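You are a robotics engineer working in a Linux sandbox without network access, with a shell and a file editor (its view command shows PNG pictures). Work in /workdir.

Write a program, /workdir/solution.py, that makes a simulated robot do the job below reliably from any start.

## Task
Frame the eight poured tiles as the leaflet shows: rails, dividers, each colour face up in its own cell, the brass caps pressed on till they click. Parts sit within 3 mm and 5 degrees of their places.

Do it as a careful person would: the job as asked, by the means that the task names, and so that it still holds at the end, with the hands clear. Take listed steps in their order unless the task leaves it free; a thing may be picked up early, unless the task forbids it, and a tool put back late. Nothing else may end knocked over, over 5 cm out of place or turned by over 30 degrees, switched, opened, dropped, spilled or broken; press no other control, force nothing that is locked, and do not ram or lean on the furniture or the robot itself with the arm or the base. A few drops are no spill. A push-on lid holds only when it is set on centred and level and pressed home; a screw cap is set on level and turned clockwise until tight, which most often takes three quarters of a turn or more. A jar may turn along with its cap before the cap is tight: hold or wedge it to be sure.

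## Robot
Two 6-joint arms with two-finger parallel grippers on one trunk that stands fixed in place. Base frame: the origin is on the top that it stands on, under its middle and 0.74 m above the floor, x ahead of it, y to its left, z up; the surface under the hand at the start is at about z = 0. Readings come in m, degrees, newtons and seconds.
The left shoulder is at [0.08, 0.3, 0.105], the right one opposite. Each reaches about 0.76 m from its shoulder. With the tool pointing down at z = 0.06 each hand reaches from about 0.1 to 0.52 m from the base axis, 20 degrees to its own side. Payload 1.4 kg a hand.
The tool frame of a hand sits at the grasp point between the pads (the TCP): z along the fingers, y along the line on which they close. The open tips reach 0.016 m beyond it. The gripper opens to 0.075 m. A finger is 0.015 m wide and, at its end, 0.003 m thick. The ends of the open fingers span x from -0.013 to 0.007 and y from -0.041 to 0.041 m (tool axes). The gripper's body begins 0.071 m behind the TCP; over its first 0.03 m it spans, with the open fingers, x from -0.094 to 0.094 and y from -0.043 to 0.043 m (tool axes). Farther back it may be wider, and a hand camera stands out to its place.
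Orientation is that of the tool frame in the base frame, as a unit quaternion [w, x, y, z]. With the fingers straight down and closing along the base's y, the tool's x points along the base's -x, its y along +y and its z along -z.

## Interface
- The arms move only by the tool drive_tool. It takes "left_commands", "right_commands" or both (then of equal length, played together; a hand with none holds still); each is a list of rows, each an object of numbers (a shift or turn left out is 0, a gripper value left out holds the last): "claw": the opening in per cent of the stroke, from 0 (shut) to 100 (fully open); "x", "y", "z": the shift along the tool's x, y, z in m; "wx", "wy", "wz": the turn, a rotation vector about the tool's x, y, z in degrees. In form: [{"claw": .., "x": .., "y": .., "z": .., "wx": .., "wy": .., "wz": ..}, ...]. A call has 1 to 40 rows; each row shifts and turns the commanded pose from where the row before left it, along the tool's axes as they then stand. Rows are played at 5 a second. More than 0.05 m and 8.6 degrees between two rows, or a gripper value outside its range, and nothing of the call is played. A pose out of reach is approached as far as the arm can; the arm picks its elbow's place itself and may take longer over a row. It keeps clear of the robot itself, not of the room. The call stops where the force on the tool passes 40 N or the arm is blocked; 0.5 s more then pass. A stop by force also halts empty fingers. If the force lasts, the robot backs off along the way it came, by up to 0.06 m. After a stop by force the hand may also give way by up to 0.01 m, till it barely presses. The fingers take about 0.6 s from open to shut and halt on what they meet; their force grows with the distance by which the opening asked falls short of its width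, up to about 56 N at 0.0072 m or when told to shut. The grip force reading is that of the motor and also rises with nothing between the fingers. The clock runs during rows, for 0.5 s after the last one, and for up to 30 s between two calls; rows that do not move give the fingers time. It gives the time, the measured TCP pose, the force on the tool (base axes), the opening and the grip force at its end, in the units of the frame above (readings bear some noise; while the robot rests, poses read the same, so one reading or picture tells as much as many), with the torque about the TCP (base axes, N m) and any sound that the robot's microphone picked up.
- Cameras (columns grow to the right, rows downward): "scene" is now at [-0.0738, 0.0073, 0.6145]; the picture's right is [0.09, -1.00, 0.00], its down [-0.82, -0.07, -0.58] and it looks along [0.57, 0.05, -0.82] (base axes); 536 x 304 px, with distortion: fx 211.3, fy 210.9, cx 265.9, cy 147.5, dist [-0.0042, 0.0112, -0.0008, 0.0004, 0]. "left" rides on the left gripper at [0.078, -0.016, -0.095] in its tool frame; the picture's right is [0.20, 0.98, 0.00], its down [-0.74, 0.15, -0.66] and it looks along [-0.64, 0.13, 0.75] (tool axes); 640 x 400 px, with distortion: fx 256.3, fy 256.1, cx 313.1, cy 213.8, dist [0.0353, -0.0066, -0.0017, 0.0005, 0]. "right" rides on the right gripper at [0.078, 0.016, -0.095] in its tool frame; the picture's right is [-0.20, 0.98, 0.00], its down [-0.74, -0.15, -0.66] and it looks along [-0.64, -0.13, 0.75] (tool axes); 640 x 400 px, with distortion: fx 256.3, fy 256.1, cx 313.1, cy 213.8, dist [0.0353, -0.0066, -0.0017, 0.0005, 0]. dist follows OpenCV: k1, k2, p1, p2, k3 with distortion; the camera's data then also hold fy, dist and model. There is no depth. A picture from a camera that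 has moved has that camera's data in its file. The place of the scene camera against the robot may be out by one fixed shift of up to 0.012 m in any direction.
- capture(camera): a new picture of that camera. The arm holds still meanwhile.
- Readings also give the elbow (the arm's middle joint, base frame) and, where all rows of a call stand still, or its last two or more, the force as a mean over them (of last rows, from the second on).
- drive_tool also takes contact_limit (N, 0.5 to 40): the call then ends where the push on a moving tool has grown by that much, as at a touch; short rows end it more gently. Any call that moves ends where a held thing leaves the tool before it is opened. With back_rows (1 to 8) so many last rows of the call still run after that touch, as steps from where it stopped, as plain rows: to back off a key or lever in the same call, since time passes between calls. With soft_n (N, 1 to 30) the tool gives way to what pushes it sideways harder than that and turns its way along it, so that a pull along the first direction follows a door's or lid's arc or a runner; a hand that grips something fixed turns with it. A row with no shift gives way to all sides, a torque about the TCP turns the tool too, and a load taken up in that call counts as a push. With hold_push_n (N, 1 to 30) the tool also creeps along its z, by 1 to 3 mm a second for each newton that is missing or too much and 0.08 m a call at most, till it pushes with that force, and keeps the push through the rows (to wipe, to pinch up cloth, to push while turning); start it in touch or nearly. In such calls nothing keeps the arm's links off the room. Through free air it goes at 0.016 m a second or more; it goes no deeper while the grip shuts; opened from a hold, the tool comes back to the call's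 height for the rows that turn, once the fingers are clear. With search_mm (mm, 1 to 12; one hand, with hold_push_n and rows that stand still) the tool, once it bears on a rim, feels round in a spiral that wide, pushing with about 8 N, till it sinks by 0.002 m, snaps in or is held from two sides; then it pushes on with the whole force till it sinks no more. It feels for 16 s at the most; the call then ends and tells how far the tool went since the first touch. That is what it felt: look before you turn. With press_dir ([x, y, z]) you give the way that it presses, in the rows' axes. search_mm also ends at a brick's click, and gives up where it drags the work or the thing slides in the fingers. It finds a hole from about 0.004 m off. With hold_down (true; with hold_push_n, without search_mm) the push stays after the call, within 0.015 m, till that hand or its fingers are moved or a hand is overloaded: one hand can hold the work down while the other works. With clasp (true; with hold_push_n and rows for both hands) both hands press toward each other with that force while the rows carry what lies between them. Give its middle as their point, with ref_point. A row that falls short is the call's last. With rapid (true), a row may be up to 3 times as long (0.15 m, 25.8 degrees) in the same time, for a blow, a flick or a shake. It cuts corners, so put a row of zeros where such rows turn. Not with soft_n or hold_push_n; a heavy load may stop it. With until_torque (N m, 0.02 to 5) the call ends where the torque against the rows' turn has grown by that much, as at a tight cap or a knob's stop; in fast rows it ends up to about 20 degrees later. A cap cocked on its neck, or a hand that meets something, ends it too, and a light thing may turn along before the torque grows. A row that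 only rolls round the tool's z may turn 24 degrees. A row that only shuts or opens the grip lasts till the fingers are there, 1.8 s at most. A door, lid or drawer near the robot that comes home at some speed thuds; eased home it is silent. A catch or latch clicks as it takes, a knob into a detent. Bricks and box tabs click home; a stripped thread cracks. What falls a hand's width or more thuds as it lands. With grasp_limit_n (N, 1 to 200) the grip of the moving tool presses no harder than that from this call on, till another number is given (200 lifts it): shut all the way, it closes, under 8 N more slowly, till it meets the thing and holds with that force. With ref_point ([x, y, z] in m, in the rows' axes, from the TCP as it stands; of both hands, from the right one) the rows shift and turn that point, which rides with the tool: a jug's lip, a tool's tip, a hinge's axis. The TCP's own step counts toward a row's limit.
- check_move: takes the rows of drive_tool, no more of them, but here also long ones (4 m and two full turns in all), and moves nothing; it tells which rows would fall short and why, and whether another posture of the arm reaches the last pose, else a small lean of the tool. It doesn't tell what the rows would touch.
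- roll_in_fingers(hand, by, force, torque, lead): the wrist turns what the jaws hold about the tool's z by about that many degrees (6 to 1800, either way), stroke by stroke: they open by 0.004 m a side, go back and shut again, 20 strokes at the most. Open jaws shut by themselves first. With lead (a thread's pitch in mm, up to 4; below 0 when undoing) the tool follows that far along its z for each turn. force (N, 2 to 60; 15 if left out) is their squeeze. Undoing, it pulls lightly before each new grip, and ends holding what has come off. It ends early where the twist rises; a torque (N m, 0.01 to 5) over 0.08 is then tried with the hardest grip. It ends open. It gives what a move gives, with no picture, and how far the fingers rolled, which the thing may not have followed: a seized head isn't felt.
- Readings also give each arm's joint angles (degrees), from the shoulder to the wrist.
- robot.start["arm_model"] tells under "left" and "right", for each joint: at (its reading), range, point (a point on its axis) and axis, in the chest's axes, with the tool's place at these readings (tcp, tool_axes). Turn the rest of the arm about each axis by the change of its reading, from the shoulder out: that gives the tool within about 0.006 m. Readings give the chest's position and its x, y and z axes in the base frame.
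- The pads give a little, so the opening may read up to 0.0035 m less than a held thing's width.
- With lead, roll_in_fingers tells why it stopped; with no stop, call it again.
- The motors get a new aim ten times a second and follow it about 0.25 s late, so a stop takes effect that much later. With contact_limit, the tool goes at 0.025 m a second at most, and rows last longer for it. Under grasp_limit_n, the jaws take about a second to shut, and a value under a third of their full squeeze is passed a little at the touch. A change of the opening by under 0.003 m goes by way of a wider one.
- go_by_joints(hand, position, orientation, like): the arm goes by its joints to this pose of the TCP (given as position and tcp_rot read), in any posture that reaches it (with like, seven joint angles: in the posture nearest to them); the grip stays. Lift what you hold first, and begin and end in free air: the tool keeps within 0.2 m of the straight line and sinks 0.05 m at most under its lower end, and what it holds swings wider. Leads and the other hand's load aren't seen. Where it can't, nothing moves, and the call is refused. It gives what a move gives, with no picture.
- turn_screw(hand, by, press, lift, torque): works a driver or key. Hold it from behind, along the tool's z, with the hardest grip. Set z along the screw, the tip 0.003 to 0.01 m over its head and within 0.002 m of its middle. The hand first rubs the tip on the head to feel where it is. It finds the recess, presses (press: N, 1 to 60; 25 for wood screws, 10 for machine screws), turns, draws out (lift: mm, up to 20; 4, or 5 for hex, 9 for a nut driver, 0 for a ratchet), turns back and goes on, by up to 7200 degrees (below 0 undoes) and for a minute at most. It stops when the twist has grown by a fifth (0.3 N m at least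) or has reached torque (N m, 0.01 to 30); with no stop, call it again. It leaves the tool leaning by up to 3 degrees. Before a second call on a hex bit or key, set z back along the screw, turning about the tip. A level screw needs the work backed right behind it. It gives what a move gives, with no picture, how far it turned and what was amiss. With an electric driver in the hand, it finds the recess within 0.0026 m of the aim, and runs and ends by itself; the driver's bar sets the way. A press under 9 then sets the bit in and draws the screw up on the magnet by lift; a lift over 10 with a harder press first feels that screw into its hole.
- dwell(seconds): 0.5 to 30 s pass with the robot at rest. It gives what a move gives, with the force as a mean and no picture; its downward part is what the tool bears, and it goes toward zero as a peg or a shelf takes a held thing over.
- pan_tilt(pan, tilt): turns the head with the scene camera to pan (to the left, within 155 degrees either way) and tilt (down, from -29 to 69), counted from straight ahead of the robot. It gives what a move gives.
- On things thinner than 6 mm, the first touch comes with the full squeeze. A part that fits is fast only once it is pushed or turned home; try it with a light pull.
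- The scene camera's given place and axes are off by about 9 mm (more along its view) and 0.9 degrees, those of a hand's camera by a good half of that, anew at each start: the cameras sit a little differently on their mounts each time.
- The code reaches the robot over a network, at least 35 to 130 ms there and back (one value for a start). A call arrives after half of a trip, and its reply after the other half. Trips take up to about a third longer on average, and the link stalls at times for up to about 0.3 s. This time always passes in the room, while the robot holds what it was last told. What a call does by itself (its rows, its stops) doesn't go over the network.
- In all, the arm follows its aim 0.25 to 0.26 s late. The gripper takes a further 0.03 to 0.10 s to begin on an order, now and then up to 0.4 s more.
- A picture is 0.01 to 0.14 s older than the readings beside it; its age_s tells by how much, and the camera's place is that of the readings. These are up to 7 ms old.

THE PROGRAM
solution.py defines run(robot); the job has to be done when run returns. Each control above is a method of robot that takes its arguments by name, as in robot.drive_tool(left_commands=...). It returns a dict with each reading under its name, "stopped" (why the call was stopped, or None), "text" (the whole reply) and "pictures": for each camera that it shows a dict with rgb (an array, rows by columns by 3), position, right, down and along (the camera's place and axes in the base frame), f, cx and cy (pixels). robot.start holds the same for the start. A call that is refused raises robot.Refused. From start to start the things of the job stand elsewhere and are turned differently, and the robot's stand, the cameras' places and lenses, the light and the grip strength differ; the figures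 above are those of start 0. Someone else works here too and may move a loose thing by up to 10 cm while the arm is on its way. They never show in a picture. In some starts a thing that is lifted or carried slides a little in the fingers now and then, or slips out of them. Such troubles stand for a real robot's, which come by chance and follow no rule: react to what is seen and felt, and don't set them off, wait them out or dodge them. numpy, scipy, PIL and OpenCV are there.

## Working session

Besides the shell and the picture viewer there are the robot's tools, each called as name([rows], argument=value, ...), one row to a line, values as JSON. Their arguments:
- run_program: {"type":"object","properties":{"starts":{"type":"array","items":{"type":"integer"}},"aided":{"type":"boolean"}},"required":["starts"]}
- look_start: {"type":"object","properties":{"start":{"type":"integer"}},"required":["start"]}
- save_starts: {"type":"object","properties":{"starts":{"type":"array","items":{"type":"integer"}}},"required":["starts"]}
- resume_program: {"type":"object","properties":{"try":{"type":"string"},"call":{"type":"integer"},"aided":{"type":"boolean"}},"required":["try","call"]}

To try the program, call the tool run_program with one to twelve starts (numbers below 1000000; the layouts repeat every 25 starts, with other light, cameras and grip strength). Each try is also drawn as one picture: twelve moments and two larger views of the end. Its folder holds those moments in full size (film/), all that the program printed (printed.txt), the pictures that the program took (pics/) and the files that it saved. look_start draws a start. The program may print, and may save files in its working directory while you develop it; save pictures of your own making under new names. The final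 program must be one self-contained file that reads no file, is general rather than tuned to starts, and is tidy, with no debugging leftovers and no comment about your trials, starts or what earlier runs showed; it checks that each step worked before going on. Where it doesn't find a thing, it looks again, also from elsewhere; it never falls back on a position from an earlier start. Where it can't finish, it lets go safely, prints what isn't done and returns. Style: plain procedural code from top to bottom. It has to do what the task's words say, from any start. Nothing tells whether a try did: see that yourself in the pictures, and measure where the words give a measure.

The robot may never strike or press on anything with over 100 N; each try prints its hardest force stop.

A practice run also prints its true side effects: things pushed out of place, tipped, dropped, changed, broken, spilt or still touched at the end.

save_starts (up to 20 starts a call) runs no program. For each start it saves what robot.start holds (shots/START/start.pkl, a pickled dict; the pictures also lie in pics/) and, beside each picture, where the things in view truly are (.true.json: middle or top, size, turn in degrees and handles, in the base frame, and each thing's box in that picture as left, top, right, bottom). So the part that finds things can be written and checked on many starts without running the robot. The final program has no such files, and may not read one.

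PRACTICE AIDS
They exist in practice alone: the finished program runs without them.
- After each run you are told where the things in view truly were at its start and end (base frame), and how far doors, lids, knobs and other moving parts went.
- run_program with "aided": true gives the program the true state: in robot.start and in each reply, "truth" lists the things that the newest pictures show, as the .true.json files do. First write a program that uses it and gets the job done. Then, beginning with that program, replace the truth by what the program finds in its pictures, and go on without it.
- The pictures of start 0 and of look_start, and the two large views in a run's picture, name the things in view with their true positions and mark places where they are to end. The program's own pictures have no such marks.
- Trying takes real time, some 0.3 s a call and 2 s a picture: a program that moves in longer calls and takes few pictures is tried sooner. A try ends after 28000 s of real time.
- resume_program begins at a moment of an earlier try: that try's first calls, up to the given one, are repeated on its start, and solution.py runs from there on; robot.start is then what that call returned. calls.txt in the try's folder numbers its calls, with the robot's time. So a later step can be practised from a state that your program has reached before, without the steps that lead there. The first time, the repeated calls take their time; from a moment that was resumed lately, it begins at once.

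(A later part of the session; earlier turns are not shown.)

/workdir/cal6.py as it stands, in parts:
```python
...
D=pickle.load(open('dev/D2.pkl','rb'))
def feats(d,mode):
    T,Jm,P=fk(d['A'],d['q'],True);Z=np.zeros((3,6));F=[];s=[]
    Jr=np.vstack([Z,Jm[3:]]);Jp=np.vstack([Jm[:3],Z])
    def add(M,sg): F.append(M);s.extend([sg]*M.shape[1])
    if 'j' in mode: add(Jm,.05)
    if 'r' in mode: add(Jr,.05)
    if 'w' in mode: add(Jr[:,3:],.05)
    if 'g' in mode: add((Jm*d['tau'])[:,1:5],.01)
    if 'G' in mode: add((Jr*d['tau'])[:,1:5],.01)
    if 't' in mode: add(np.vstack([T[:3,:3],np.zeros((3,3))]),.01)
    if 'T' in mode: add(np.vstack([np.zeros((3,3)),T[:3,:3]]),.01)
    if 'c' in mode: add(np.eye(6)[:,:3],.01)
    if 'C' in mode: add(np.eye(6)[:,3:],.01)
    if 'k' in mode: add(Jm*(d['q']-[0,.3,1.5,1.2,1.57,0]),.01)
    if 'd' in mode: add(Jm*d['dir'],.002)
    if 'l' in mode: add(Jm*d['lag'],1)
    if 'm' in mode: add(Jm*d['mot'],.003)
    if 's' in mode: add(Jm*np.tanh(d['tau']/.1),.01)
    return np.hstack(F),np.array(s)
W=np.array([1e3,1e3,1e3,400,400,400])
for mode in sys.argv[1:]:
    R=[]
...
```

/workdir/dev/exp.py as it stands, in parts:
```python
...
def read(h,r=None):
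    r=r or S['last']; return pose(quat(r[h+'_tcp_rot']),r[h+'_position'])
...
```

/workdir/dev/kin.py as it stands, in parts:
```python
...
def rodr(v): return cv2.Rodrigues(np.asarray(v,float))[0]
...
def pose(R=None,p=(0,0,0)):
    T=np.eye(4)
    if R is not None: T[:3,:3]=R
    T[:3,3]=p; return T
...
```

```bash
cd /workdir; export OPENBLAS_NUM_THREADS=1; python3 - <<'E'
s=open('cal6.py').read()
s=s.replace("    return np.hstack(F)","""    A=d['A'];Rs=[];R=np.eye(3)
    for a,dq in zip(A['axis'],d['q']-A['at']): R=R@rodr(a*dq);Rs.append(R)
    if 'L' in mode:
        for R in Rs[:5]: add(np.vstack([R,np.zeros((3,3))]),.003)
    if 'A' in mode:
        for R,p in zip(Rs[:5],P): add(np.vstack([np.cross(R.T,T[:3,3]-p).T,R]),.01)
    if 'n' in mode: add(Jm*np.sin(d['q']),.02);add(Jm*np.cos(d['q']),.02)
    if 'N' in mode: add(Jm*np.sin(2*d['q']),.02);add(Jm*np.cos(2*d['q']),.02)
    return np.hstack(F)""")
s=s.replace("x*57.3)","x*57.3); RR[k]=e").replace("W=np.array([1e3","RR={}\nW=np.array([1e3")
s+="""
for k in((25,'right'),(50,'right')):
    for d,e in list(zip(D[k],RR[k]))[:12]: print(e,np.degrees(ik(d['A'],pose(rodr(e[3:]/57.3)@fk(d['A'],d['q'])[:3,:3],fk(d['A'],d['q'])[:3,3]+e[:3]/1e3),d['q'])-d['q']),d['dir'],d['mot'])
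"""
open('cal6.py','w').write(s)
E
python3 cal6.py jtcC jgcC jtgcCT jtgcCTL jtgcCTA jtgcCTLA jtgcCTn jtgcCTN jtgcCTr jtgcCTdlm jgcCT
```

```text
jtcC [0.64 0.66 0.89 0.17 0.17 0.16]
jgcC [0.98 0.95 1.   0.14 0.14 0.15]
jtgcCT [0.65 0.66 0.91 0.09 0.11 0.12]
jtgcCTL [0.55 0.63 0.76 0.07 0.11 0.11]
jtgcCTA [0.57 0.61 0.86 0.07 0.11 0.11]
jtgcCTLA [0.51 0.57 0.75 0.07 0.11 0.11]
jtgcCTn [0.62 0.63 0.9  0.08 0.1  0.1 ]
jtgcCTN [0.63 0.63 0.88 0.08 0.1  0.1 ]
jtgcCTr [0.6  0.66 0.85 0.08 0.11 0.12]
jtgcCTdlm [0.62 0.6  0.85 0.08 0.08 0.1 ]
(0, 'left') [0.77 0.95 0.86 0.07 0.14 0.09] [ 0.53  0.64 -0.98  5.09  2.27  1.12  0.01  0.06  0.56  1.35 -0.05 -0.58  0.98  0.94 -0.07  0.11 -0.09 -1.08  0.19]
(0, 'right') [0.91 0.76 0.85 0.1  0.07 0.13] [ 0.09  0.74 -2.14  2.94  0.84  0.46  0.01  0.2   0.44  0.88 -0.18 -0.54 -1.39  0.35  0.05  0.02 -0.31 -1.41  0.4 ]
(25, 'left') [0.79 1.1  1.03 0.09 0.13 0.11] [ 0.58  0.45 -1.97  5.22  2.36  0.81  0.03  0.25  0.36  1.04 -0.37  0.19  0.57  0.96 -0.04  0.07 -0.21 -0.97  0.28]
(25, 'right') [0.95 0.77 0.86 0.08 0.08 0.12] [ 0.08  0.8  -2.03  3.08  0.83  0.13  0.01  0.17  0.45  0.91  0.01 -0.2  -1.26  0.33  0.02  0.02 -0.28 -1.41  0.3 ]
(50, 'left') [1.11 1.13 1.29 0.11 0.12 0.11] [ 0.55  0.59 -2.34  5.43  2.24  0.05  0.02  0.29  0.15  1.29  0.27 -0.3   0.61  0.94 -0.1   0.07  0.01 -1.03  0.53]
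(50, 'right') [0.99 0.74 0.78 0.07 0.1  0.11] [ 0.09  0.73 -2.01  2.99  0.78  0.24  0.02  0.18  0.42  0.8  -0.18 -0.34 -1.44  0.32  0.06  0.03 -0.24 -1.41  0.39]
(75, 'left') [1.14 1.22 1.32 0.13 0.14 0.14] [ 0.59  0.68 -2.85  5.65  2.32 -0.17  0.02  0.34  0.14  1.57 -0.1   0.25  0.16  0.96 -0.15  0.05 -0.19 -1.01  0.81]
(75, 'right') [0.93 0.73 0.83 0.08 0.09 0.14] [ 0.15  0.67 -1.7   2.92  0.85  0.83  0.02  0.14  0.52  1.01  0.01 -0.5  -1.51  0.34  0.05  0.02 -0.26 -1.43  0.34]
jgcCT [0.96 0.94 0.99 0.09 0.11 0.12]
[ 0.21 -0.   -1.14  0.09 -0.06 -0.12] [-0.06 -0.15  0.38 -0.34 -0.    0.07] [ 1. -1.  1. -1.  1.  1.] [-0.32 -0.31 -0.83 -0.39  0.2  -0.07]
[ 1.06 -1.06  0.16  0.09  0.01  0.27] [-0.22  0.16 -0.27  0.28 -0.13 -0.53] [-1.  1. -1.  1. -1. -1.] [0.66 0.44 1.82 1.48 0.01 0.02]
[ 2.04 -0.61  0.01  0.09  0.1   0.02] [-0.21  0.51 -0.65  0.3  -0.06 -0.26] [-1. -1.  1.  1.  1.  1.] [-0.14  0.01  0.11  0.07  0.13 -0.03]
[-0.55  0.34  0.35 -0.06  0.13  0.04] [ 0.08  0.09 -0.21  0.25 -0.01  0.05] [ 1. -1. -1. -1.  1.  1.] [-0.11  0.34 -0.11 -0.29  0.03  0.02]
[0.32 0.82 1.56 0.09 0.06 0.08] [ 0.    0.63 -1.5   0.83 -0.12 -0.05] [ 1.  1. -1.  1.  1.  1.] [ 0.04  0.7   1.22  1.16 -0.   -0.13]
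[-0.67  0.31 -0.39 -0.14  0.05  0.1 ] [ 0.12  0.12 -0.09  0.12  0.04  0.01] [ 1. -1.  1. -1.  1.  1.] [ 0.1  -0.48 -1.38 -1.09 -0.    0.09]
[ 1.52 -0.64  0.22  0.05  0.08  0.08] [-0.18  0.39 -0.52  0.29 -0.05 -0.28] [-1. -1.  1.  1. -1. -1.] [-0.34 -0.42 -1.12 -0.61 -0.04  0.04]
[ 0.06 -0.04  0.07 -0.07  0.06  0.09] [-0.01  0.12 -0.18  0.17 -0.01 -0.1 ] [ 1.  1. -1. -1.  1.  1.] [ 0.04  0.36  1.1   0.83  0.08 -0.11]
[-0.77 -0.05  0.29 -0.06  0.05  0.08] [ 0.09 -0.06 -0.    0.14  0.01  0.  ] [-1. -1.  1. -1.  1.  1.] [ 0.02 -0.39 -1.4  -0.98 -0.01  0.06]
[ 1.86 -1.44  0.84  0.03  0.01  0.01] [-0.28  0.31 -0.72  0.55 -0.02 -0.33] [-1.  1. -1.  1. -1.  1.] [-0.16 -0.24 -0.05  0.13  0.05 -0.  ]
[-0.46 -0.38 -0.51  0.09  0.05  0.14] [-0.08 -0.08  0.23 -0.07 -0.13 -0.22] [-1. -1.  1.  1.  1.  1.] [-0.26 -0.22 -0.93 -0.61 -0.06  0.05]
[ 0.4  -0.78  1.4  -0.07  0.04 -0.12] [-0.12 -0.03 -0.31  0.41  0.03 -0.02] [ 1.  1.  1. -1.  1. -1.] [ 0.31 -0.09  0.66  0.7  -0.13  0.04]
[-0.48  0.69 -0.9   0.03 -0.08  0.02] [ 0.29 -0.11  0.29 -0.25  0.13  0.24] [ 1. -1.  1. -1.  1.  1.] [-0.07 -0.05 -0.57 -0.43  0.02  0.  ]
[ 1.17 -0.4   0.17 -0.04  0.11  0.18] [-0.14  0.39 -0.62  0.48 -0.06 -0.35] [-1.  1. -1.  1. -1. -1.] [ 0.43  0.35  1.24  0.99 -0.01  0.05]
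[ 2.26 -1.13 -0.1   0.12  0.14  0.01] [-0.32  0.58 -0.69  0.36 -0.08 -0.38] [-1. -1.  1.  1.  1.  1.] [ 0.12  0.14  0.4   0.18 -0.01 -0.02]
[-0.46 -0.43  0.37  0.    0.11 -0.03] [-0.04 -0.06 -0.02  0.16 -0.07  0.02] [ 1. -1. -1. -1.  1.  1.] [-0.06  0.24  0.33  0.16  0.04 -0.08]
[-0.03  0.95  1.64  0.05  0.09  0.14] [ 0.04  0.68 -1.6   0.95 -0.13 -0.07] [ 1.  1. -1.  1.  1.  1.] [-0.06  0.34  0.91  0.99  0.05 -0.08]
[-0.15  0.23 -0.38 -0.09  0.08  0.03] [ 0.03  0.15 -0.13  0.11 -0.02  0.01] [ 1. -1.  1. -1.  1.  1.] [-0.24 -0.5  -1.51 -1.23  0.08  0.01]
[ 1.6  -0.99  0.17  0.05  0.   -0.04] [-0.25  0.3  -0.41  0.18 -0.03 -0.23] [-1. -1.  1.  1. -1. -1.] [-0.34 -0.17 -1.02 -0.73  0.01  0.03]
[-0.13 -0.02  0.28 -0.05 -0.01  0.13] [ 0.04  0.03 -0.11  0.12  0.03 -0.1 ] [ 1.  1. -1. -1.  1.  1.] [ 0.13  0.7   1.43  0.92  0.07 -0.07]
[-0.96  0.12  0.47 -0.07  0.01  0.14] [ 0.14 -0.09 -0.01  0.15  0.03 -0.01] [-1. -1.  1. -1.  1.  1.] [ 0.23 -0.13 -0.91 -0.69 -0.12  0.04]
[ 1.78 -0.31  0.78  0.05  0.    0.11] [-0.14  0.48 -0.99  0.62 -0.03 -0.29] [-1.  1. -1.  1. -1.  1.] [ 1.18  0.63  1.66  1.29  0.02 -0.08]
[-0.67 -0.05 -0.69  0.08  0.02  0.15] [ 0.02 -0.13  0.31 -0.16 -0.09 -0.13] [-1. -1.  1.  1.  1.  1.] [-0.27  0.   -0.68 -0.62  0.    0.03]
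[ 0.2  -1.06  1.11 -0.03 -0.02 -0.15] [-0.14 -0.15 -0.08  0.24  0.04 -0.  ] [ 1.  1.  1. -1.  1. -1.] [-0.05  0.39  0.78  0.49  0.02  0.03]
```

```bash
cd /workdir; ls; ls dev; wc -l dev/*.py *.py; cat dev/kin.py; cat dev/exp.py
```

```text
a.txt
b.txt
cal1.py
cal2.py
cal3.py
cal4.py
cal5.py
cal6.py
dev
lay.py
mont.py
pics
runs
shots
solution.py
start0
t.py
D.pkl
D2.pkl
__pycache__
ba.py
c0.pkl
c25.pkl
c50.pkl
c75.pkl
d0.pkl
d25.pkl
d50.pkl
d75.pkl
exp.py
fing.pkl
geo.py
kin.py
vis.py
   34 dev/ba.py
   47 dev/exp.py
   39 dev/geo.py
   51 dev/kin.py
  156 dev/vis.py
   40 cal1.py
   16 cal2.py
   37 cal3.py
   54 cal4.py
   15 cal5.py
   43 cal6.py
   24 lay.py
   14 mont.py
   34 solution.py
   25 t.py
  629 total
import numpy as np, cv2
def rodr(v): return cv2.Rodrigues(np.asarray(v,float))[0]
def rvec(R): return cv2.Rodrigues(np.ascontiguousarray(R,float))[0].ravel()
def quat(q):
    w,x,y,z=np.array(q,float)/np.linalg.norm(q)
    return np.array([[1-2*(y*y+z*z),2*(x*y-w*z),2*(x*z+w*y)],[2*(x*y+w*z),1-2*(x*x+z*z),2*(y*z-w*x)],[2*(x*z-w*y),2*(y*z+w*x),1-2*(x*x+y*y)]])
def pose(R=None,p=(0,0,0)):
    T=np.eye(4)
    if R is not None: T[:3,:3]=R
    T[:3,3]=p; return T
def inv(T): return pose(T[:3,:3].T,-T[:3,:3].T@T[:3,3])
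def ortho(R):
    u,_,v=np.linalg.svd(R); return u@v
def Rz(a): return rodr([0,0,np.radians(a)])
def Ry(a): return rodr([0,np.radians(a),0])
def Rx(a): return rodr([np.radians(a),0,0])
DOWN=np.diag([-1.,1,-1])
def down(yaw,pitch=0,roll=0): return Rz(yaw)@Ry(pitch)@Rx(roll)@DOWN
J=[0,1,3,4,5,6]
def arm(start,h):
    m=start['arm_model'][h]
    c=np.array([0,0,0.105])
    ax=np.array(m['axis'])[J]; ax/=np.linalg.norm(ax,axis=1)[:,None]
    return dict(at=np.radians(m['at'])[J],range=np.radians(m['range'])[J],point=np.array(m['point'])[J]+c,axis=ax,tool=pose(ortho(np.array(m['tool_axes']).T),np.array(m['tcp'])+c))
def fk(A,q,full=False):
    R=np.eye(3);t=np.zeros(3);P=[];X=[]
    for a,p,d in zip(A['axis'],A['point'],q-A['at']):
        P.append(R@p+t);X.append(R@a)
        r=rodr(a*d); t=t+R@(p-r@p); R=R@r
    T=pose(R,t)@A['tool']
    if not full: return T
    P=np.array(P);X=np.array(X)
    return T,np.vstack([np.cross(X,T[:3,3]-P).T,X.T]),P
def err(T,G): return np.r_[G[:3,3]-T[:3,3],rvec(G[:3,:3]@T[:3,:3].T)]
def seed(A,G):
    d=G[:3,3]-G[:3,:3]@[.043,0,.166]-A['point'][0]
    az=np.arctan2(d[1],d[0]); s=A['axis'][0][2]
    yaw=np.arctan2(-G[0,1],G[1,1])
    return np.array([az*s,.6,1.2,1.0,np.pi/2,((az-yaw+np.pi)%(2*np.pi)-np.pi)*s])
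def ik(A,G,q=None):
    q=seed(A,G) if q is None else np.array(q)
    for i in range(30):
        T,Jm,_=fk(A,q,True); e=err(T,G)
        if np.abs(e).max()<1e-6: return q
        W=np.array([1,1,1,.2,.2,.2]);Jw=Jm*W[:,None]
        d=np.linalg.solve(Jw.T@Jw+1e-6*np.eye(6),Jw.T@(e*W))
        q=q+d*min(1,.5/np.abs(d).max())
    return None
def margin(A,q):
    if q is None: return -99
    return np.degrees(np.minimum(q-A['range'][:,0],A['range'][:,1]-q).min())
import time,pickle
from kin import *
np.set_printoptions(precision=2,suppress=True,linewidth=200)
S={}
def init(robot):
    S.update(robot=robot,last=robot.start,log=[])
    for h in('left','right'):
        S[h]=dict(A=arm(robot.start,h),cmd=read(h))
def read(h,r=None):
    r=r or S['last']; return pose(quat(r[h+'_tcp_rot']),r[h+'_position'])
def toq(R):
    v=rvec(R);a=np.linalg.norm(v); return [float(np.cos(a/2))]+[float(x) for x in v/max(a,1e-12)*np.sin(a/2)]
def sync(h,T):
    r=S['robot'].go_by_joints(hand=h,position=[float(x) for x in T[:3,3]],orientation=toq(T[:3,:3]))
    S['last']=r;S[h]['cmd']=T; S['log'].append(('sync',h,T,r)); return r
def play(h,Ts,claw=None,**kw):
    rows=[];C=S[h]['cmd']
    for T in Ts:
        D=inv(C)@T;w=np.degrees(rvec(D[:3,:3]));C=T
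        r=dict(zip(('x','y','z','wx','wy','wz'),map(float,np.r_[D[:3,3],w])))
        if claw is not None:r['claw']=float(claw)
        rows.append(r)
    for i in range(0,len(rows),40):
        r=S['robot'].drive_tool(**{h+'_commands':rows[i:i+40]},**kw)
    S['last']=r;S[h]['cmd']=C
    S['log'].append(('play',h,Ts,r))
    ex=[k for k in r if 'reach' in k]
    if r['stopped'] or ex: print('STOP',r['stopped'],[r[k] for k in ex])
    return r
def jgo(h,G,**kw):
    A=S[h]['A'];q0=ik(A,S[h]['cmd'],np.radians(S['last'][h+'_joint angles'])[J]);q1=ik(A,G)
    n=1
    while True:
        Ts=[fk(A,q0+(q1-q0)*i/n) for i in range(n+1)]
        E=np.array([err(a,b) for a,b in zip(Ts,Ts[1:])])
        if np.linalg.norm(E[:,:3],axis=1).max()<.04 and np.linalg.norm(E[:,3:],axis=1).max()<np.radians(8):break
        n+=1
    return play(h,Ts[1:],**kw)
def line(h,G,step=.04,**kw):
    C=S[h]['cmd'];e=err(C,G);n=int(max(1,np.ceil(np.linalg.norm(e[:3])/step),np.ceil(np.degrees(np.linalg.norm(e[3:]))/8)))
    return play(h,[pose(rodr(e[3:]*i/n)@C[:3,:3],C[:3,3]+e[:3]*i/n) for i in range(1,n+1)],**kw)
def cap(c):
    r=S['robot'].capture(camera=c); S['log'].append(('cap',c,r['pictures'][c],S['last'],r.get('truth'))); return r['pictures'][c]
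def rep(h,tag=''):
    e=err(S[h]['cmd'],read(h));A=S[h]['A'];q=np.radians(S['last'][h+'_joint angles'])[J]
    print(tag,'e',e[:3]*1000,np.degrees(e[3:]),'dq',np.degrees(ik(A,read(h),q)-ik(A,S[h]['cmd'],q)),'F',S['last'][h+'_contact_force'],S['last']['clock'])
def save(): pickle.dump((S['robot'].start,S['log']),open('log.pkl','wb'))
```

```bash
cd /workdir; cat dev/vis.py; cat dev/geo.py
```

```text
import numpy as np, cv2
from scipy.spatial import ConvexHull
from kin import *
MM=.001
def solid(points,colour):
    points=np.array(points,float)
    eq=ConvexHull(points).equations
    planes=eq[np.unique(np.round(eq,5)+0.,axis=0,return_index=True)[1]]
    on=np.abs(points@planes[:,:3].T+planes[:,3])<1e-7
    rows=[]
    for i in range(len(points)):
        for j in range(i):
            f=np.flatnonzero(on[i]&on[j])
            if len(f)<2: continue
            d=points[j]-points[i];L=np.linalg.norm(d);n=max(1,round(L/.0015))
            for k in range(n): rows.append(np.r_[points[i]+d*(k+.5)/n,d/n,planes[f[0],:3],planes[f[1],:3],i,j,(k+.5)/n])
    return dict(points=points,planes=planes,edges=np.array(rows),colour=np.array(colour,float))
def boxpts(x0,x1,y0,y1,z0,z1): return np.array([[x,y,z] for x in(x0,x1) for y in(y0,y1) for z in(z0,z1)])*MM
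def box(x0,x1,y0,y1,z0,z1,c): return solid(boxpts(x0,x1,y0,y1,z0,z1),c)
def roundpts(x,y,rings,n=12):
    a=np.arange(n)*2*np.pi/n
    return np.array([[x+1.02*r*np.cos(t),y+1.02*r*np.sin(t),z] for r,z in rings for t in a])*MM
def camT(p): return pose(ortho(np.array([p['right'],p['down'],p['along']]).T),p['position'])
def pix(p,xy):
    k1,k2,p1,p2,k3=p['dist'];x,y=xy[...,0],xy[...,1];r=np.minimum(x*x+y*y,4);s=1+r*(k1+r*(k2+r*k3))
    return np.stack([p['f']*(x*s+2*p1*x*y+p2*(r+2*x*x))+p['cx'],p['fy']*(y*s+p1*(r+2*y*y)+2*p2*x*y)+p['cy']],-1)
def unpix(p,uv):
    K=np.array([[p['f'],0,p['cx']],[0,p['fy'],p['cy']],[0,0,1]])
    return cv2.undistortPoints(np.array(uv,float).reshape(-1,1,2),K,np.array(p['dist'])).reshape(-1,2)
def app(T,P): return P@T[:3,:3].T+T[:3,3]
def proj(p,C,P):
    Q=app(inv(C),np.array(P,float)); return pix(p,Q[...,:2]/Q[...,2:])
def back(p,C,uv,z):
    d=np.c_[unpix(p,uv),np.ones(len(uv))]@C[:3,:3].T
    return C[:3,3]+d*((z-C[2,3])/d[:,2])[:,None]
TABLE=np.array([205.,180,135])
def cast(xy,C,bodies,ids=False):
    rays=np.c_[xy,np.ones(len(xy))].astype(np.float32)
    dz=rays@C[2,:3]
    depth=np.where(dz<-1e-3,-C[2,3]/np.minimum(dz,-1e-3),9.)
    colour=np.tile(TABLE,(len(xy),1)); owner=np.full(len(xy),-1); up=np.ones(len(xy)); sid=np.full(len(xy),-1)
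    for b,body in enumerate(bodies):
        T=inv(C)@body['pose']
        for si,s in enumerate(body['solids']):
            P=app(T,s['points'])
            if P[:,2].max()<.01: continue
            if P[:,2].min()>.01:
                q=P[:,:2]/P[:,2:];lo=q.min(0);hi=q.max(0)
                k=np.flatnonzero((rays[:,0]>lo[0])&(rays[:,0]<hi[0])&(rays[:,1]>lo[1])&(rays[:,1]<hi[1]))
            else: k=np.arange(len(xy))
            if not len(k): continue
            n=s['planes'][:,:3]@T[:3,:3].T;d=s['planes'][:,3]-n@T[:3,3]
            w=(n/-d[:,None]).astype(np.float32)@rays[k].T
            front=d>0
            if not front.any(): continue
            wf=w[front];face=wf.argmin(0);near=wf.min(0)
            hit=(near>np.maximum(w[~front].max(0),1/depth[k]))
            k=k[hit];face=face[hit]
            depth[k]=1/near[hit];owner[k]=b;sid[k]=si
            nz=(n[front]@C[2,:3])[face];up[k]=nz
            colour[k]=s['colour']*(.55+.45*np.clip(nz,0,1))[:,None]
    return (depth,colour,owner,up,sid) if ids else (depth,colour,owner)
def render(p,C,bodies):
    h,w=p['rgb'].shape[:2];u,v=np.meshgrid(np.arange(w),np.arange(h))
    return cast(unpix(p,np.c_[u.ravel(),v.ravel()]),C,bodies)[1].reshape(h,w,3).clip(0,255).astype(np.uint8)
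def edge_points(p,C,bodies,gap):
    out=[];h,w=p['rgb'].shape[:2]
    for b,body in enumerate(bodies):
        if not body.get('use',True): continue
        T=inv(C)@body['pose']
        for si,s in enumerate(body['solids']):
            E=s['edges'];P=app(T,E[:,:3]);D=E[:,3:6]@T[:3,:3].T
            eye=inv(T)[:3,3]-E[:,:3]
            f1=(eye*E[:,6:9]).sum(1)>0;f2=(eye*E[:,9:12]).sum(1)>0
            z=np.maximum(P[:,2:],.01);xy=P[:,:2]/z;t=(D[:,:2]-xy*D[:,2:])/z;L=np.linalg.norm(t,axis=1)+1e-12
            uv=pix(p,xy)
            ok=((f1!=f2)|f1&((E[:,6:9]*E[:,9:12]).sum(1)<.6))&(P[:,2]>.03)&(np.abs(xy).max(1)<1.7)&(uv.min(1)>3)&(uv[:,0]<w-4)&(uv[:,1]<h-4)
            ok&=(np.arange(len(E))*.618034)%1<L*p['f']/gap
            out.append(np.c_[P,-t[:,1]/L,t[:,0]/L,np.full(len(E),b),np.full(len(E),si),E[:,12:]][ok])
    S=np.vstack(out)
    return S[cast(S[:,:2]/S[:,2:3],C,bodies)[0]>S[:,2]-.0004]
def match(p,C,bodies,reach,step=1.,gap=6,mask=None):
    S=edge_points(p,C,bodies,gap*step)
    if not len(S): return S,np.zeros(0),np.zeros(0)
    xy=S[:,:2]/S[:,2:3];nrm=S[:,3:5]*step/p['f']
    H=5;R=int(np.ceil(reach/step))+1
    k=np.arange(-H,H)+.5
    _,col,own=cast((xy[:,None]+k[:,None]*nrm[:,None]).reshape(-1,2),C,bodies)
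    col=col.reshape(len(S),2*H,3).astype(np.float32);own=own.reshape(len(S),2*H)
    g=np.diff(col,axis=1)
    keep=np.linalg.norm(g[:,H-1],axis=1)>20
    hide=np.array([b.get('hide',False) for b in bodies]+[False])
    keep&=~hide[own].any(1)
    S,xy,nrm,g=S[keep],xy[keep],nrm[keep],g[keep]
    if not len(S): return S,np.zeros(0),np.zeros(0)
    j=np.arange(-H+1,H);B=np.exp(-.5*(j[:,None]-j)**2/1.1**2)/(1.1*2.5066)
    win=np.exp(-.5*(j/3.)**2)[:,None]
    g=np.einsum('ij,njc->nic',B,g)
    img=p['norm'] if step==1 else cv2.GaussianBlur(p['norm'],(0,0),step*.6)
    k=np.arange(-H-R,H+R)+.5
    prof=0
    for o in(-1.2,0,1.2):
        uv=pix(p,xy[:,None]+k[:,None]*nrm[:,None]+o*np.c_[-nrm[:,1],nrm[:,0]][:,None]).astype(np.float32)
        prof=prof+cv2.remap(img,uv[...,0],uv[...,1],cv2.INTER_LINEAR,borderMode=cv2.BORDER_REPLICATE)/3
    W=np.lib.stride_tricks.sliding_window_view(np.diff(prof,axis=1),2*H-1,axis=1)
    cross=np.einsum('nsci,nic->ns',W,g*win);ww=np.einsum('nsci,i->ns',W*W,win[:,0]);gg=(g*g*win).sum((1,2))[:,None]
    ncc=cross/np.sqrt(ww*gg+1e-6);dice=2*cross/(ww+gg)
    score=(ncc+dice)/2
    peak=np.zeros_like(cross,bool);peak[:,1:-1]=(cross[:,1:-1]>=cross[:,:-2])&(cross[:,1:-1]>=cross[:,2:])
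    sh=np.arange(-R,R+1)
    i=np.where(peak,score-.15*(sh/R)**2,-1).argmax(1).clip(1,2*R-1);r=np.arange(len(S))
    a,b,c=cross[r,i-1],cross[r,i],cross[r,i+1]
    off=(i-R+np.clip(.5*(a-c)/np.minimum(a-2*b+c,-1e-6),-.5,.5))*step
    q=np.where(peak[r,i],score[r,i],0)
    return S,off,q
def twist(d): return pose(rodr(d[3:]),d[:3])
def jac(S,T,f):
    x=S[:,:2]/S[:,2:3];g=np.c_[S[:,3:5],-(S[:,3:5]*x).sum(1)]*f/S[:,2:3]
    g=g@T[:3,:3];P=app(inv(T),S[:,:3])
    return np.c_[g,np.cross(P,g)]
def fit(p,C,sig,bodies,stages,pivot=None):
    C0=C;free=[i for i,b in enumerate(bodies) if 'sig' in b];start={i:bodies[i]['pose'] for i in free}
    prior=np.r_[sig,*[bodies[i]['sig'] for i in free]];x=np.zeros(len(prior))
    pivot=C if pivot is None else pivot
    held=np.array([b.get('held',False) for b in bodies]);base=[b['pose'] for b in bodies]
    for reach,step in stages:
        S,off,q=match(p,C,bodies,reach,step)
        own=S[:,5].astype(int);Jm=np.zeros((len(S),len(x)))
        Jm[:,:6]=-jac(S,inv(C0)@pivot,p['f'])*~held[own,None]
        for n,i in enumerate(free):
            k=own==i;Jm[k,6+6*n:12+6*n]=jac(S[k],inv(C)@bodies[i]['pose'],p['f'])
        w0=np.clip((q-.35)/.4,0,1)/(1.5*step)**2;dx=np.zeros(len(x))
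        for c in np.geomspace(reach,.5*step+.1*reach,8):
            w=w0/(1+((off-Jm@dx)/c)**2)**2
            Hm=Jm.T@(Jm*w[:,None])+np.diag(prior**-2.)
            dx=np.linalg.solve(Hm,Jm.T@(w*off)-x/prior**2)
        x+=dx
        M=pivot@twist(x[:6])@inv(pivot);C=M@C0
        for i,b in enumerate(bodies):
            T=base[i]@twist(x[6+6*free.index(i):][:6]) if i in free else base[i]
            b['pose']=M@T if held[i] else T
    res=off-Jm@dx
    return C,dict(S=S,res=res,q=q,off=off,cov=np.linalg.inv(Hm),good=(q>.45)&(np.abs(res)<1.2))
def draw(p,C,bodies,r=None,sc=2):
    im=cv2.resize(p['rgb'][...,::-1],None,fx=sc,fy=sc,interpolation=cv2.INTER_CUBIC)
    S=edge_points(p,C,bodies,3)
    for u in pix(p,S[:,:2]/S[:,2:3]): cv2.circle(im,tuple(np.round(((u+.5)*sc-.5)*8).astype(int)),4,(255,0,255),-1,cv2.LINE_AA,3)
    if r is not None:
        S=r['S']
        for u,g in zip(pix(p,S[:,:2]/S[:,2:3]+S[:,3:5]*r['off'][:,None]/p['f']),r['good']): cv2.circle(im,tuple(np.round(((u+.5)*sc-.5)*8).astype(int)),8,(0,200,0) if g else (0,0,255),-1,cv2.LINE_AA,3)
    return im
def prep(p):
    im=p['rgb'].astype(np.float32);s=im[::4,::4].reshape(-1,3)
    l=np.log(s+1);k=(s[:,0]>90)&(l[:,0]-l[:,2]>.15)&(l[:,0]-l[:,2]<.7)&(np.abs(l[:,0]-l[:,1]-.12)<.14)&(l[:,1]-l[:,2]>.1)
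    p['norm']=im*(TABLE/np.median(s[k],axis=0)).astype(np.float32) if k.sum()>50 else im
    return p
from vis import *
GREY=(112,116,120);WOOD=(250,222,165);PEG=(190,130,72);BROWN=(100,70,58);WHITE=(240,240,238);BRASS=(190,140,30);BLACK=(45,42,38)
TC=dict(red=(200,40,45),pink=(235,110,170),purple=(95,40,150),blue=(40,70,180),teal=(35,140,150),gold=(215,150,45),cream=(240,220,180),green=(115,190,50))
G0=dict(bx=80,by=144,bz=8,jx=91,jy=155,jw=10,jz=7,gap=22,px=69,py=133,pr=4,pz=28)
def board_pts(g):
    L=[(boxpts(-g['bx'],g['bx'],-g['by'],g['by'],0,g['bz']),WOOD)]
    jx,jy,jw,jz=g['jx'],g['jy'],g['jw'],g['jz']
    L+=[(boxpts(-jx,-jx+jw,-jy,jy,0,jz),GREY),(boxpts(jx-jw,jx,g['gap'],jy,0,jz),GREY),(boxpts(jx-jw,jx,-jy,-g['gap'],0,jz),GREY)]
    L+=[(boxpts(-jx+jw,jx-jw,jy-jw,jy,0,jz),GREY),(boxpts(-jx+jw,jx-jw,-jy,-jy+jw,0,jz),GREY)]
    L+=[(roundpts(i*g['px'],j*g['py'],[(g['pr'],g['bz']),(g['pr'],g['pz']-1.5),(g['pr']-1,g['pz'])]),PEG) for i in(-1,1) for j in(-1,1)]
    return L
def part_pts(name):
    if name=='long frame rail': return [(boxpts(-144,144,-11,11,-6,0),BROWN),(boxpts(-121.5,121.5,-11,11,0,6),BROWN)]
    if name=='short frame rail': return [(boxpts(-57.5,57.5,-11,11,-6,0),BROWN),(boxpts(-80,80,-11,11,0,6),BROWN)]
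    if name=='long divider': return [(boxpts(-121.5,121.5,-6,6,-5,0),WHITE)]+[(boxpts(a,b,-6,6,0,5),WHITE) for a,b in((-121.5,-70.5),(-57.5,-6.5),(6.5,57.5),(70.5,121.5))]
    if name=='short divider': return [(boxpts(-57.5,57.5,-6,6,0,5),WHITE),(boxpts(-57.5,-6.5,-6,6,-5,0),WHITE),(boxpts(6.5,57.5,-6,6,-5,0),WHITE)]
    if name=='corner cap': return [(roundpts(0,0,[(8,-6.5),(8,2.5),(6,5.3),(2.5,6.5)]),BRASS)]
    return [(boxpts(-25,25,-25,25,-10,10),TC[name.split()[0]])]
def mk(L): return [solid(a,c) for a,c in L]
XN={'left':pose(ortho(np.array([[0.2025,-0.7387,-0.6428],[0.9793,0.1524,0.1335],[0,-0.6565,0.7543]])),[.078,-.016,-.094]),
    'right':pose(ortho(np.array([[-0.2025,-0.7387,-0.6428],[0.9793,-0.1524,-0.1335],[0,-0.6565,0.7543]])),[.078,.016,-.094])}
F0=dict(xf=7,z0=16,b0=-2,i0=0,o0=2.4,z1=-12,b1=-20,i1=.5,o1=6.8,z2=-50,b2=-45,i2=3,o2=23,z3=-60,b3=-50,i3=4,o3=24)
def finger_pts(g,sg,pad=0):
    ring=lambda k:[[x,sg*y,g[f'z{k}']+(pad if k==0 else 0)] for x in(g['xf']+pad,g[f'b{k}']-pad) for y in(g[f'i{k}']-pad,g[f'o{k}']+pad)]
    return [(np.array(ring(k)+ring(k+1))*MM,BLACK) for k in range(3)]
def hand_bodies(T,opening,g=F0,pad=0,hide=True):
    B=[dict(solids=mk(finger_pts(g,sg,pad)),pose=T@pose(None,[0,sg*opening/2,0]),held=True,hide=hide,use=not hide) for sg in(-1,1)]
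    return B+[dict(solids=[box(-60,9,-90,90,-100,-59,BLACK)],pose=T,held=True,hide=True,use=False)]
F1=dict(xf=7,z0=16,b0=-5.1,i0=-.84,o0=1.8,z1=-9.3,b1=-26.4,i1=-.26,o1=6.1,z2=-44.1,b2=-59.6,i2=2.54,o2=20.5,z3=-60,b3=-60,i3=4,o3=26)
UP=pose(DOWN,[0,0,1.])
def mount(p,h,op=.075):
    d=((p['norm'].max(2)<85)&(np.ptp(p['norm'],axis=2)<25)).astype(np.float32)*2-1;m=np.zeros((400,640),np.uint8)
    for sg in(-1,1):
        for P,_ in finger_pts(F1,sg)[:2]: cv2.fillConvexPoly(m,cv2.convexHull(proj(p,XN[h],P+[0,sg*op/2,0]).astype(np.int32)),1)
    r=cv2.matchTemplate(d[110:290,130:500],m[150:250,170:460].astype(np.float32)*2-1,cv2.TM_CCORR);j,i=np.unravel_index(r.argmax(),r.shape)
    X=XN[h]@twist(np.r_[-(i-40)/256*.12,-(j-40)/256*.12,0,0,0,0])
    bodies=[dict(solids=mk(finger_pts(F1,sg)[:2]),pose=UP@pose(None,[0,sg*op/2,0])) for sg in(-1,1)]+[dict(solids=[box(-60,9,-90,90,-100,-43,BLACK)],pose=UP,hide=True,use=False)]
    C,f=fit(p,UP@X,np.r_[[.006]*3,[.005]*3],bodies,[(16,2),(10,2),(6,1),(3,1),(2,1)])
    return inv(UP)@C,f
```

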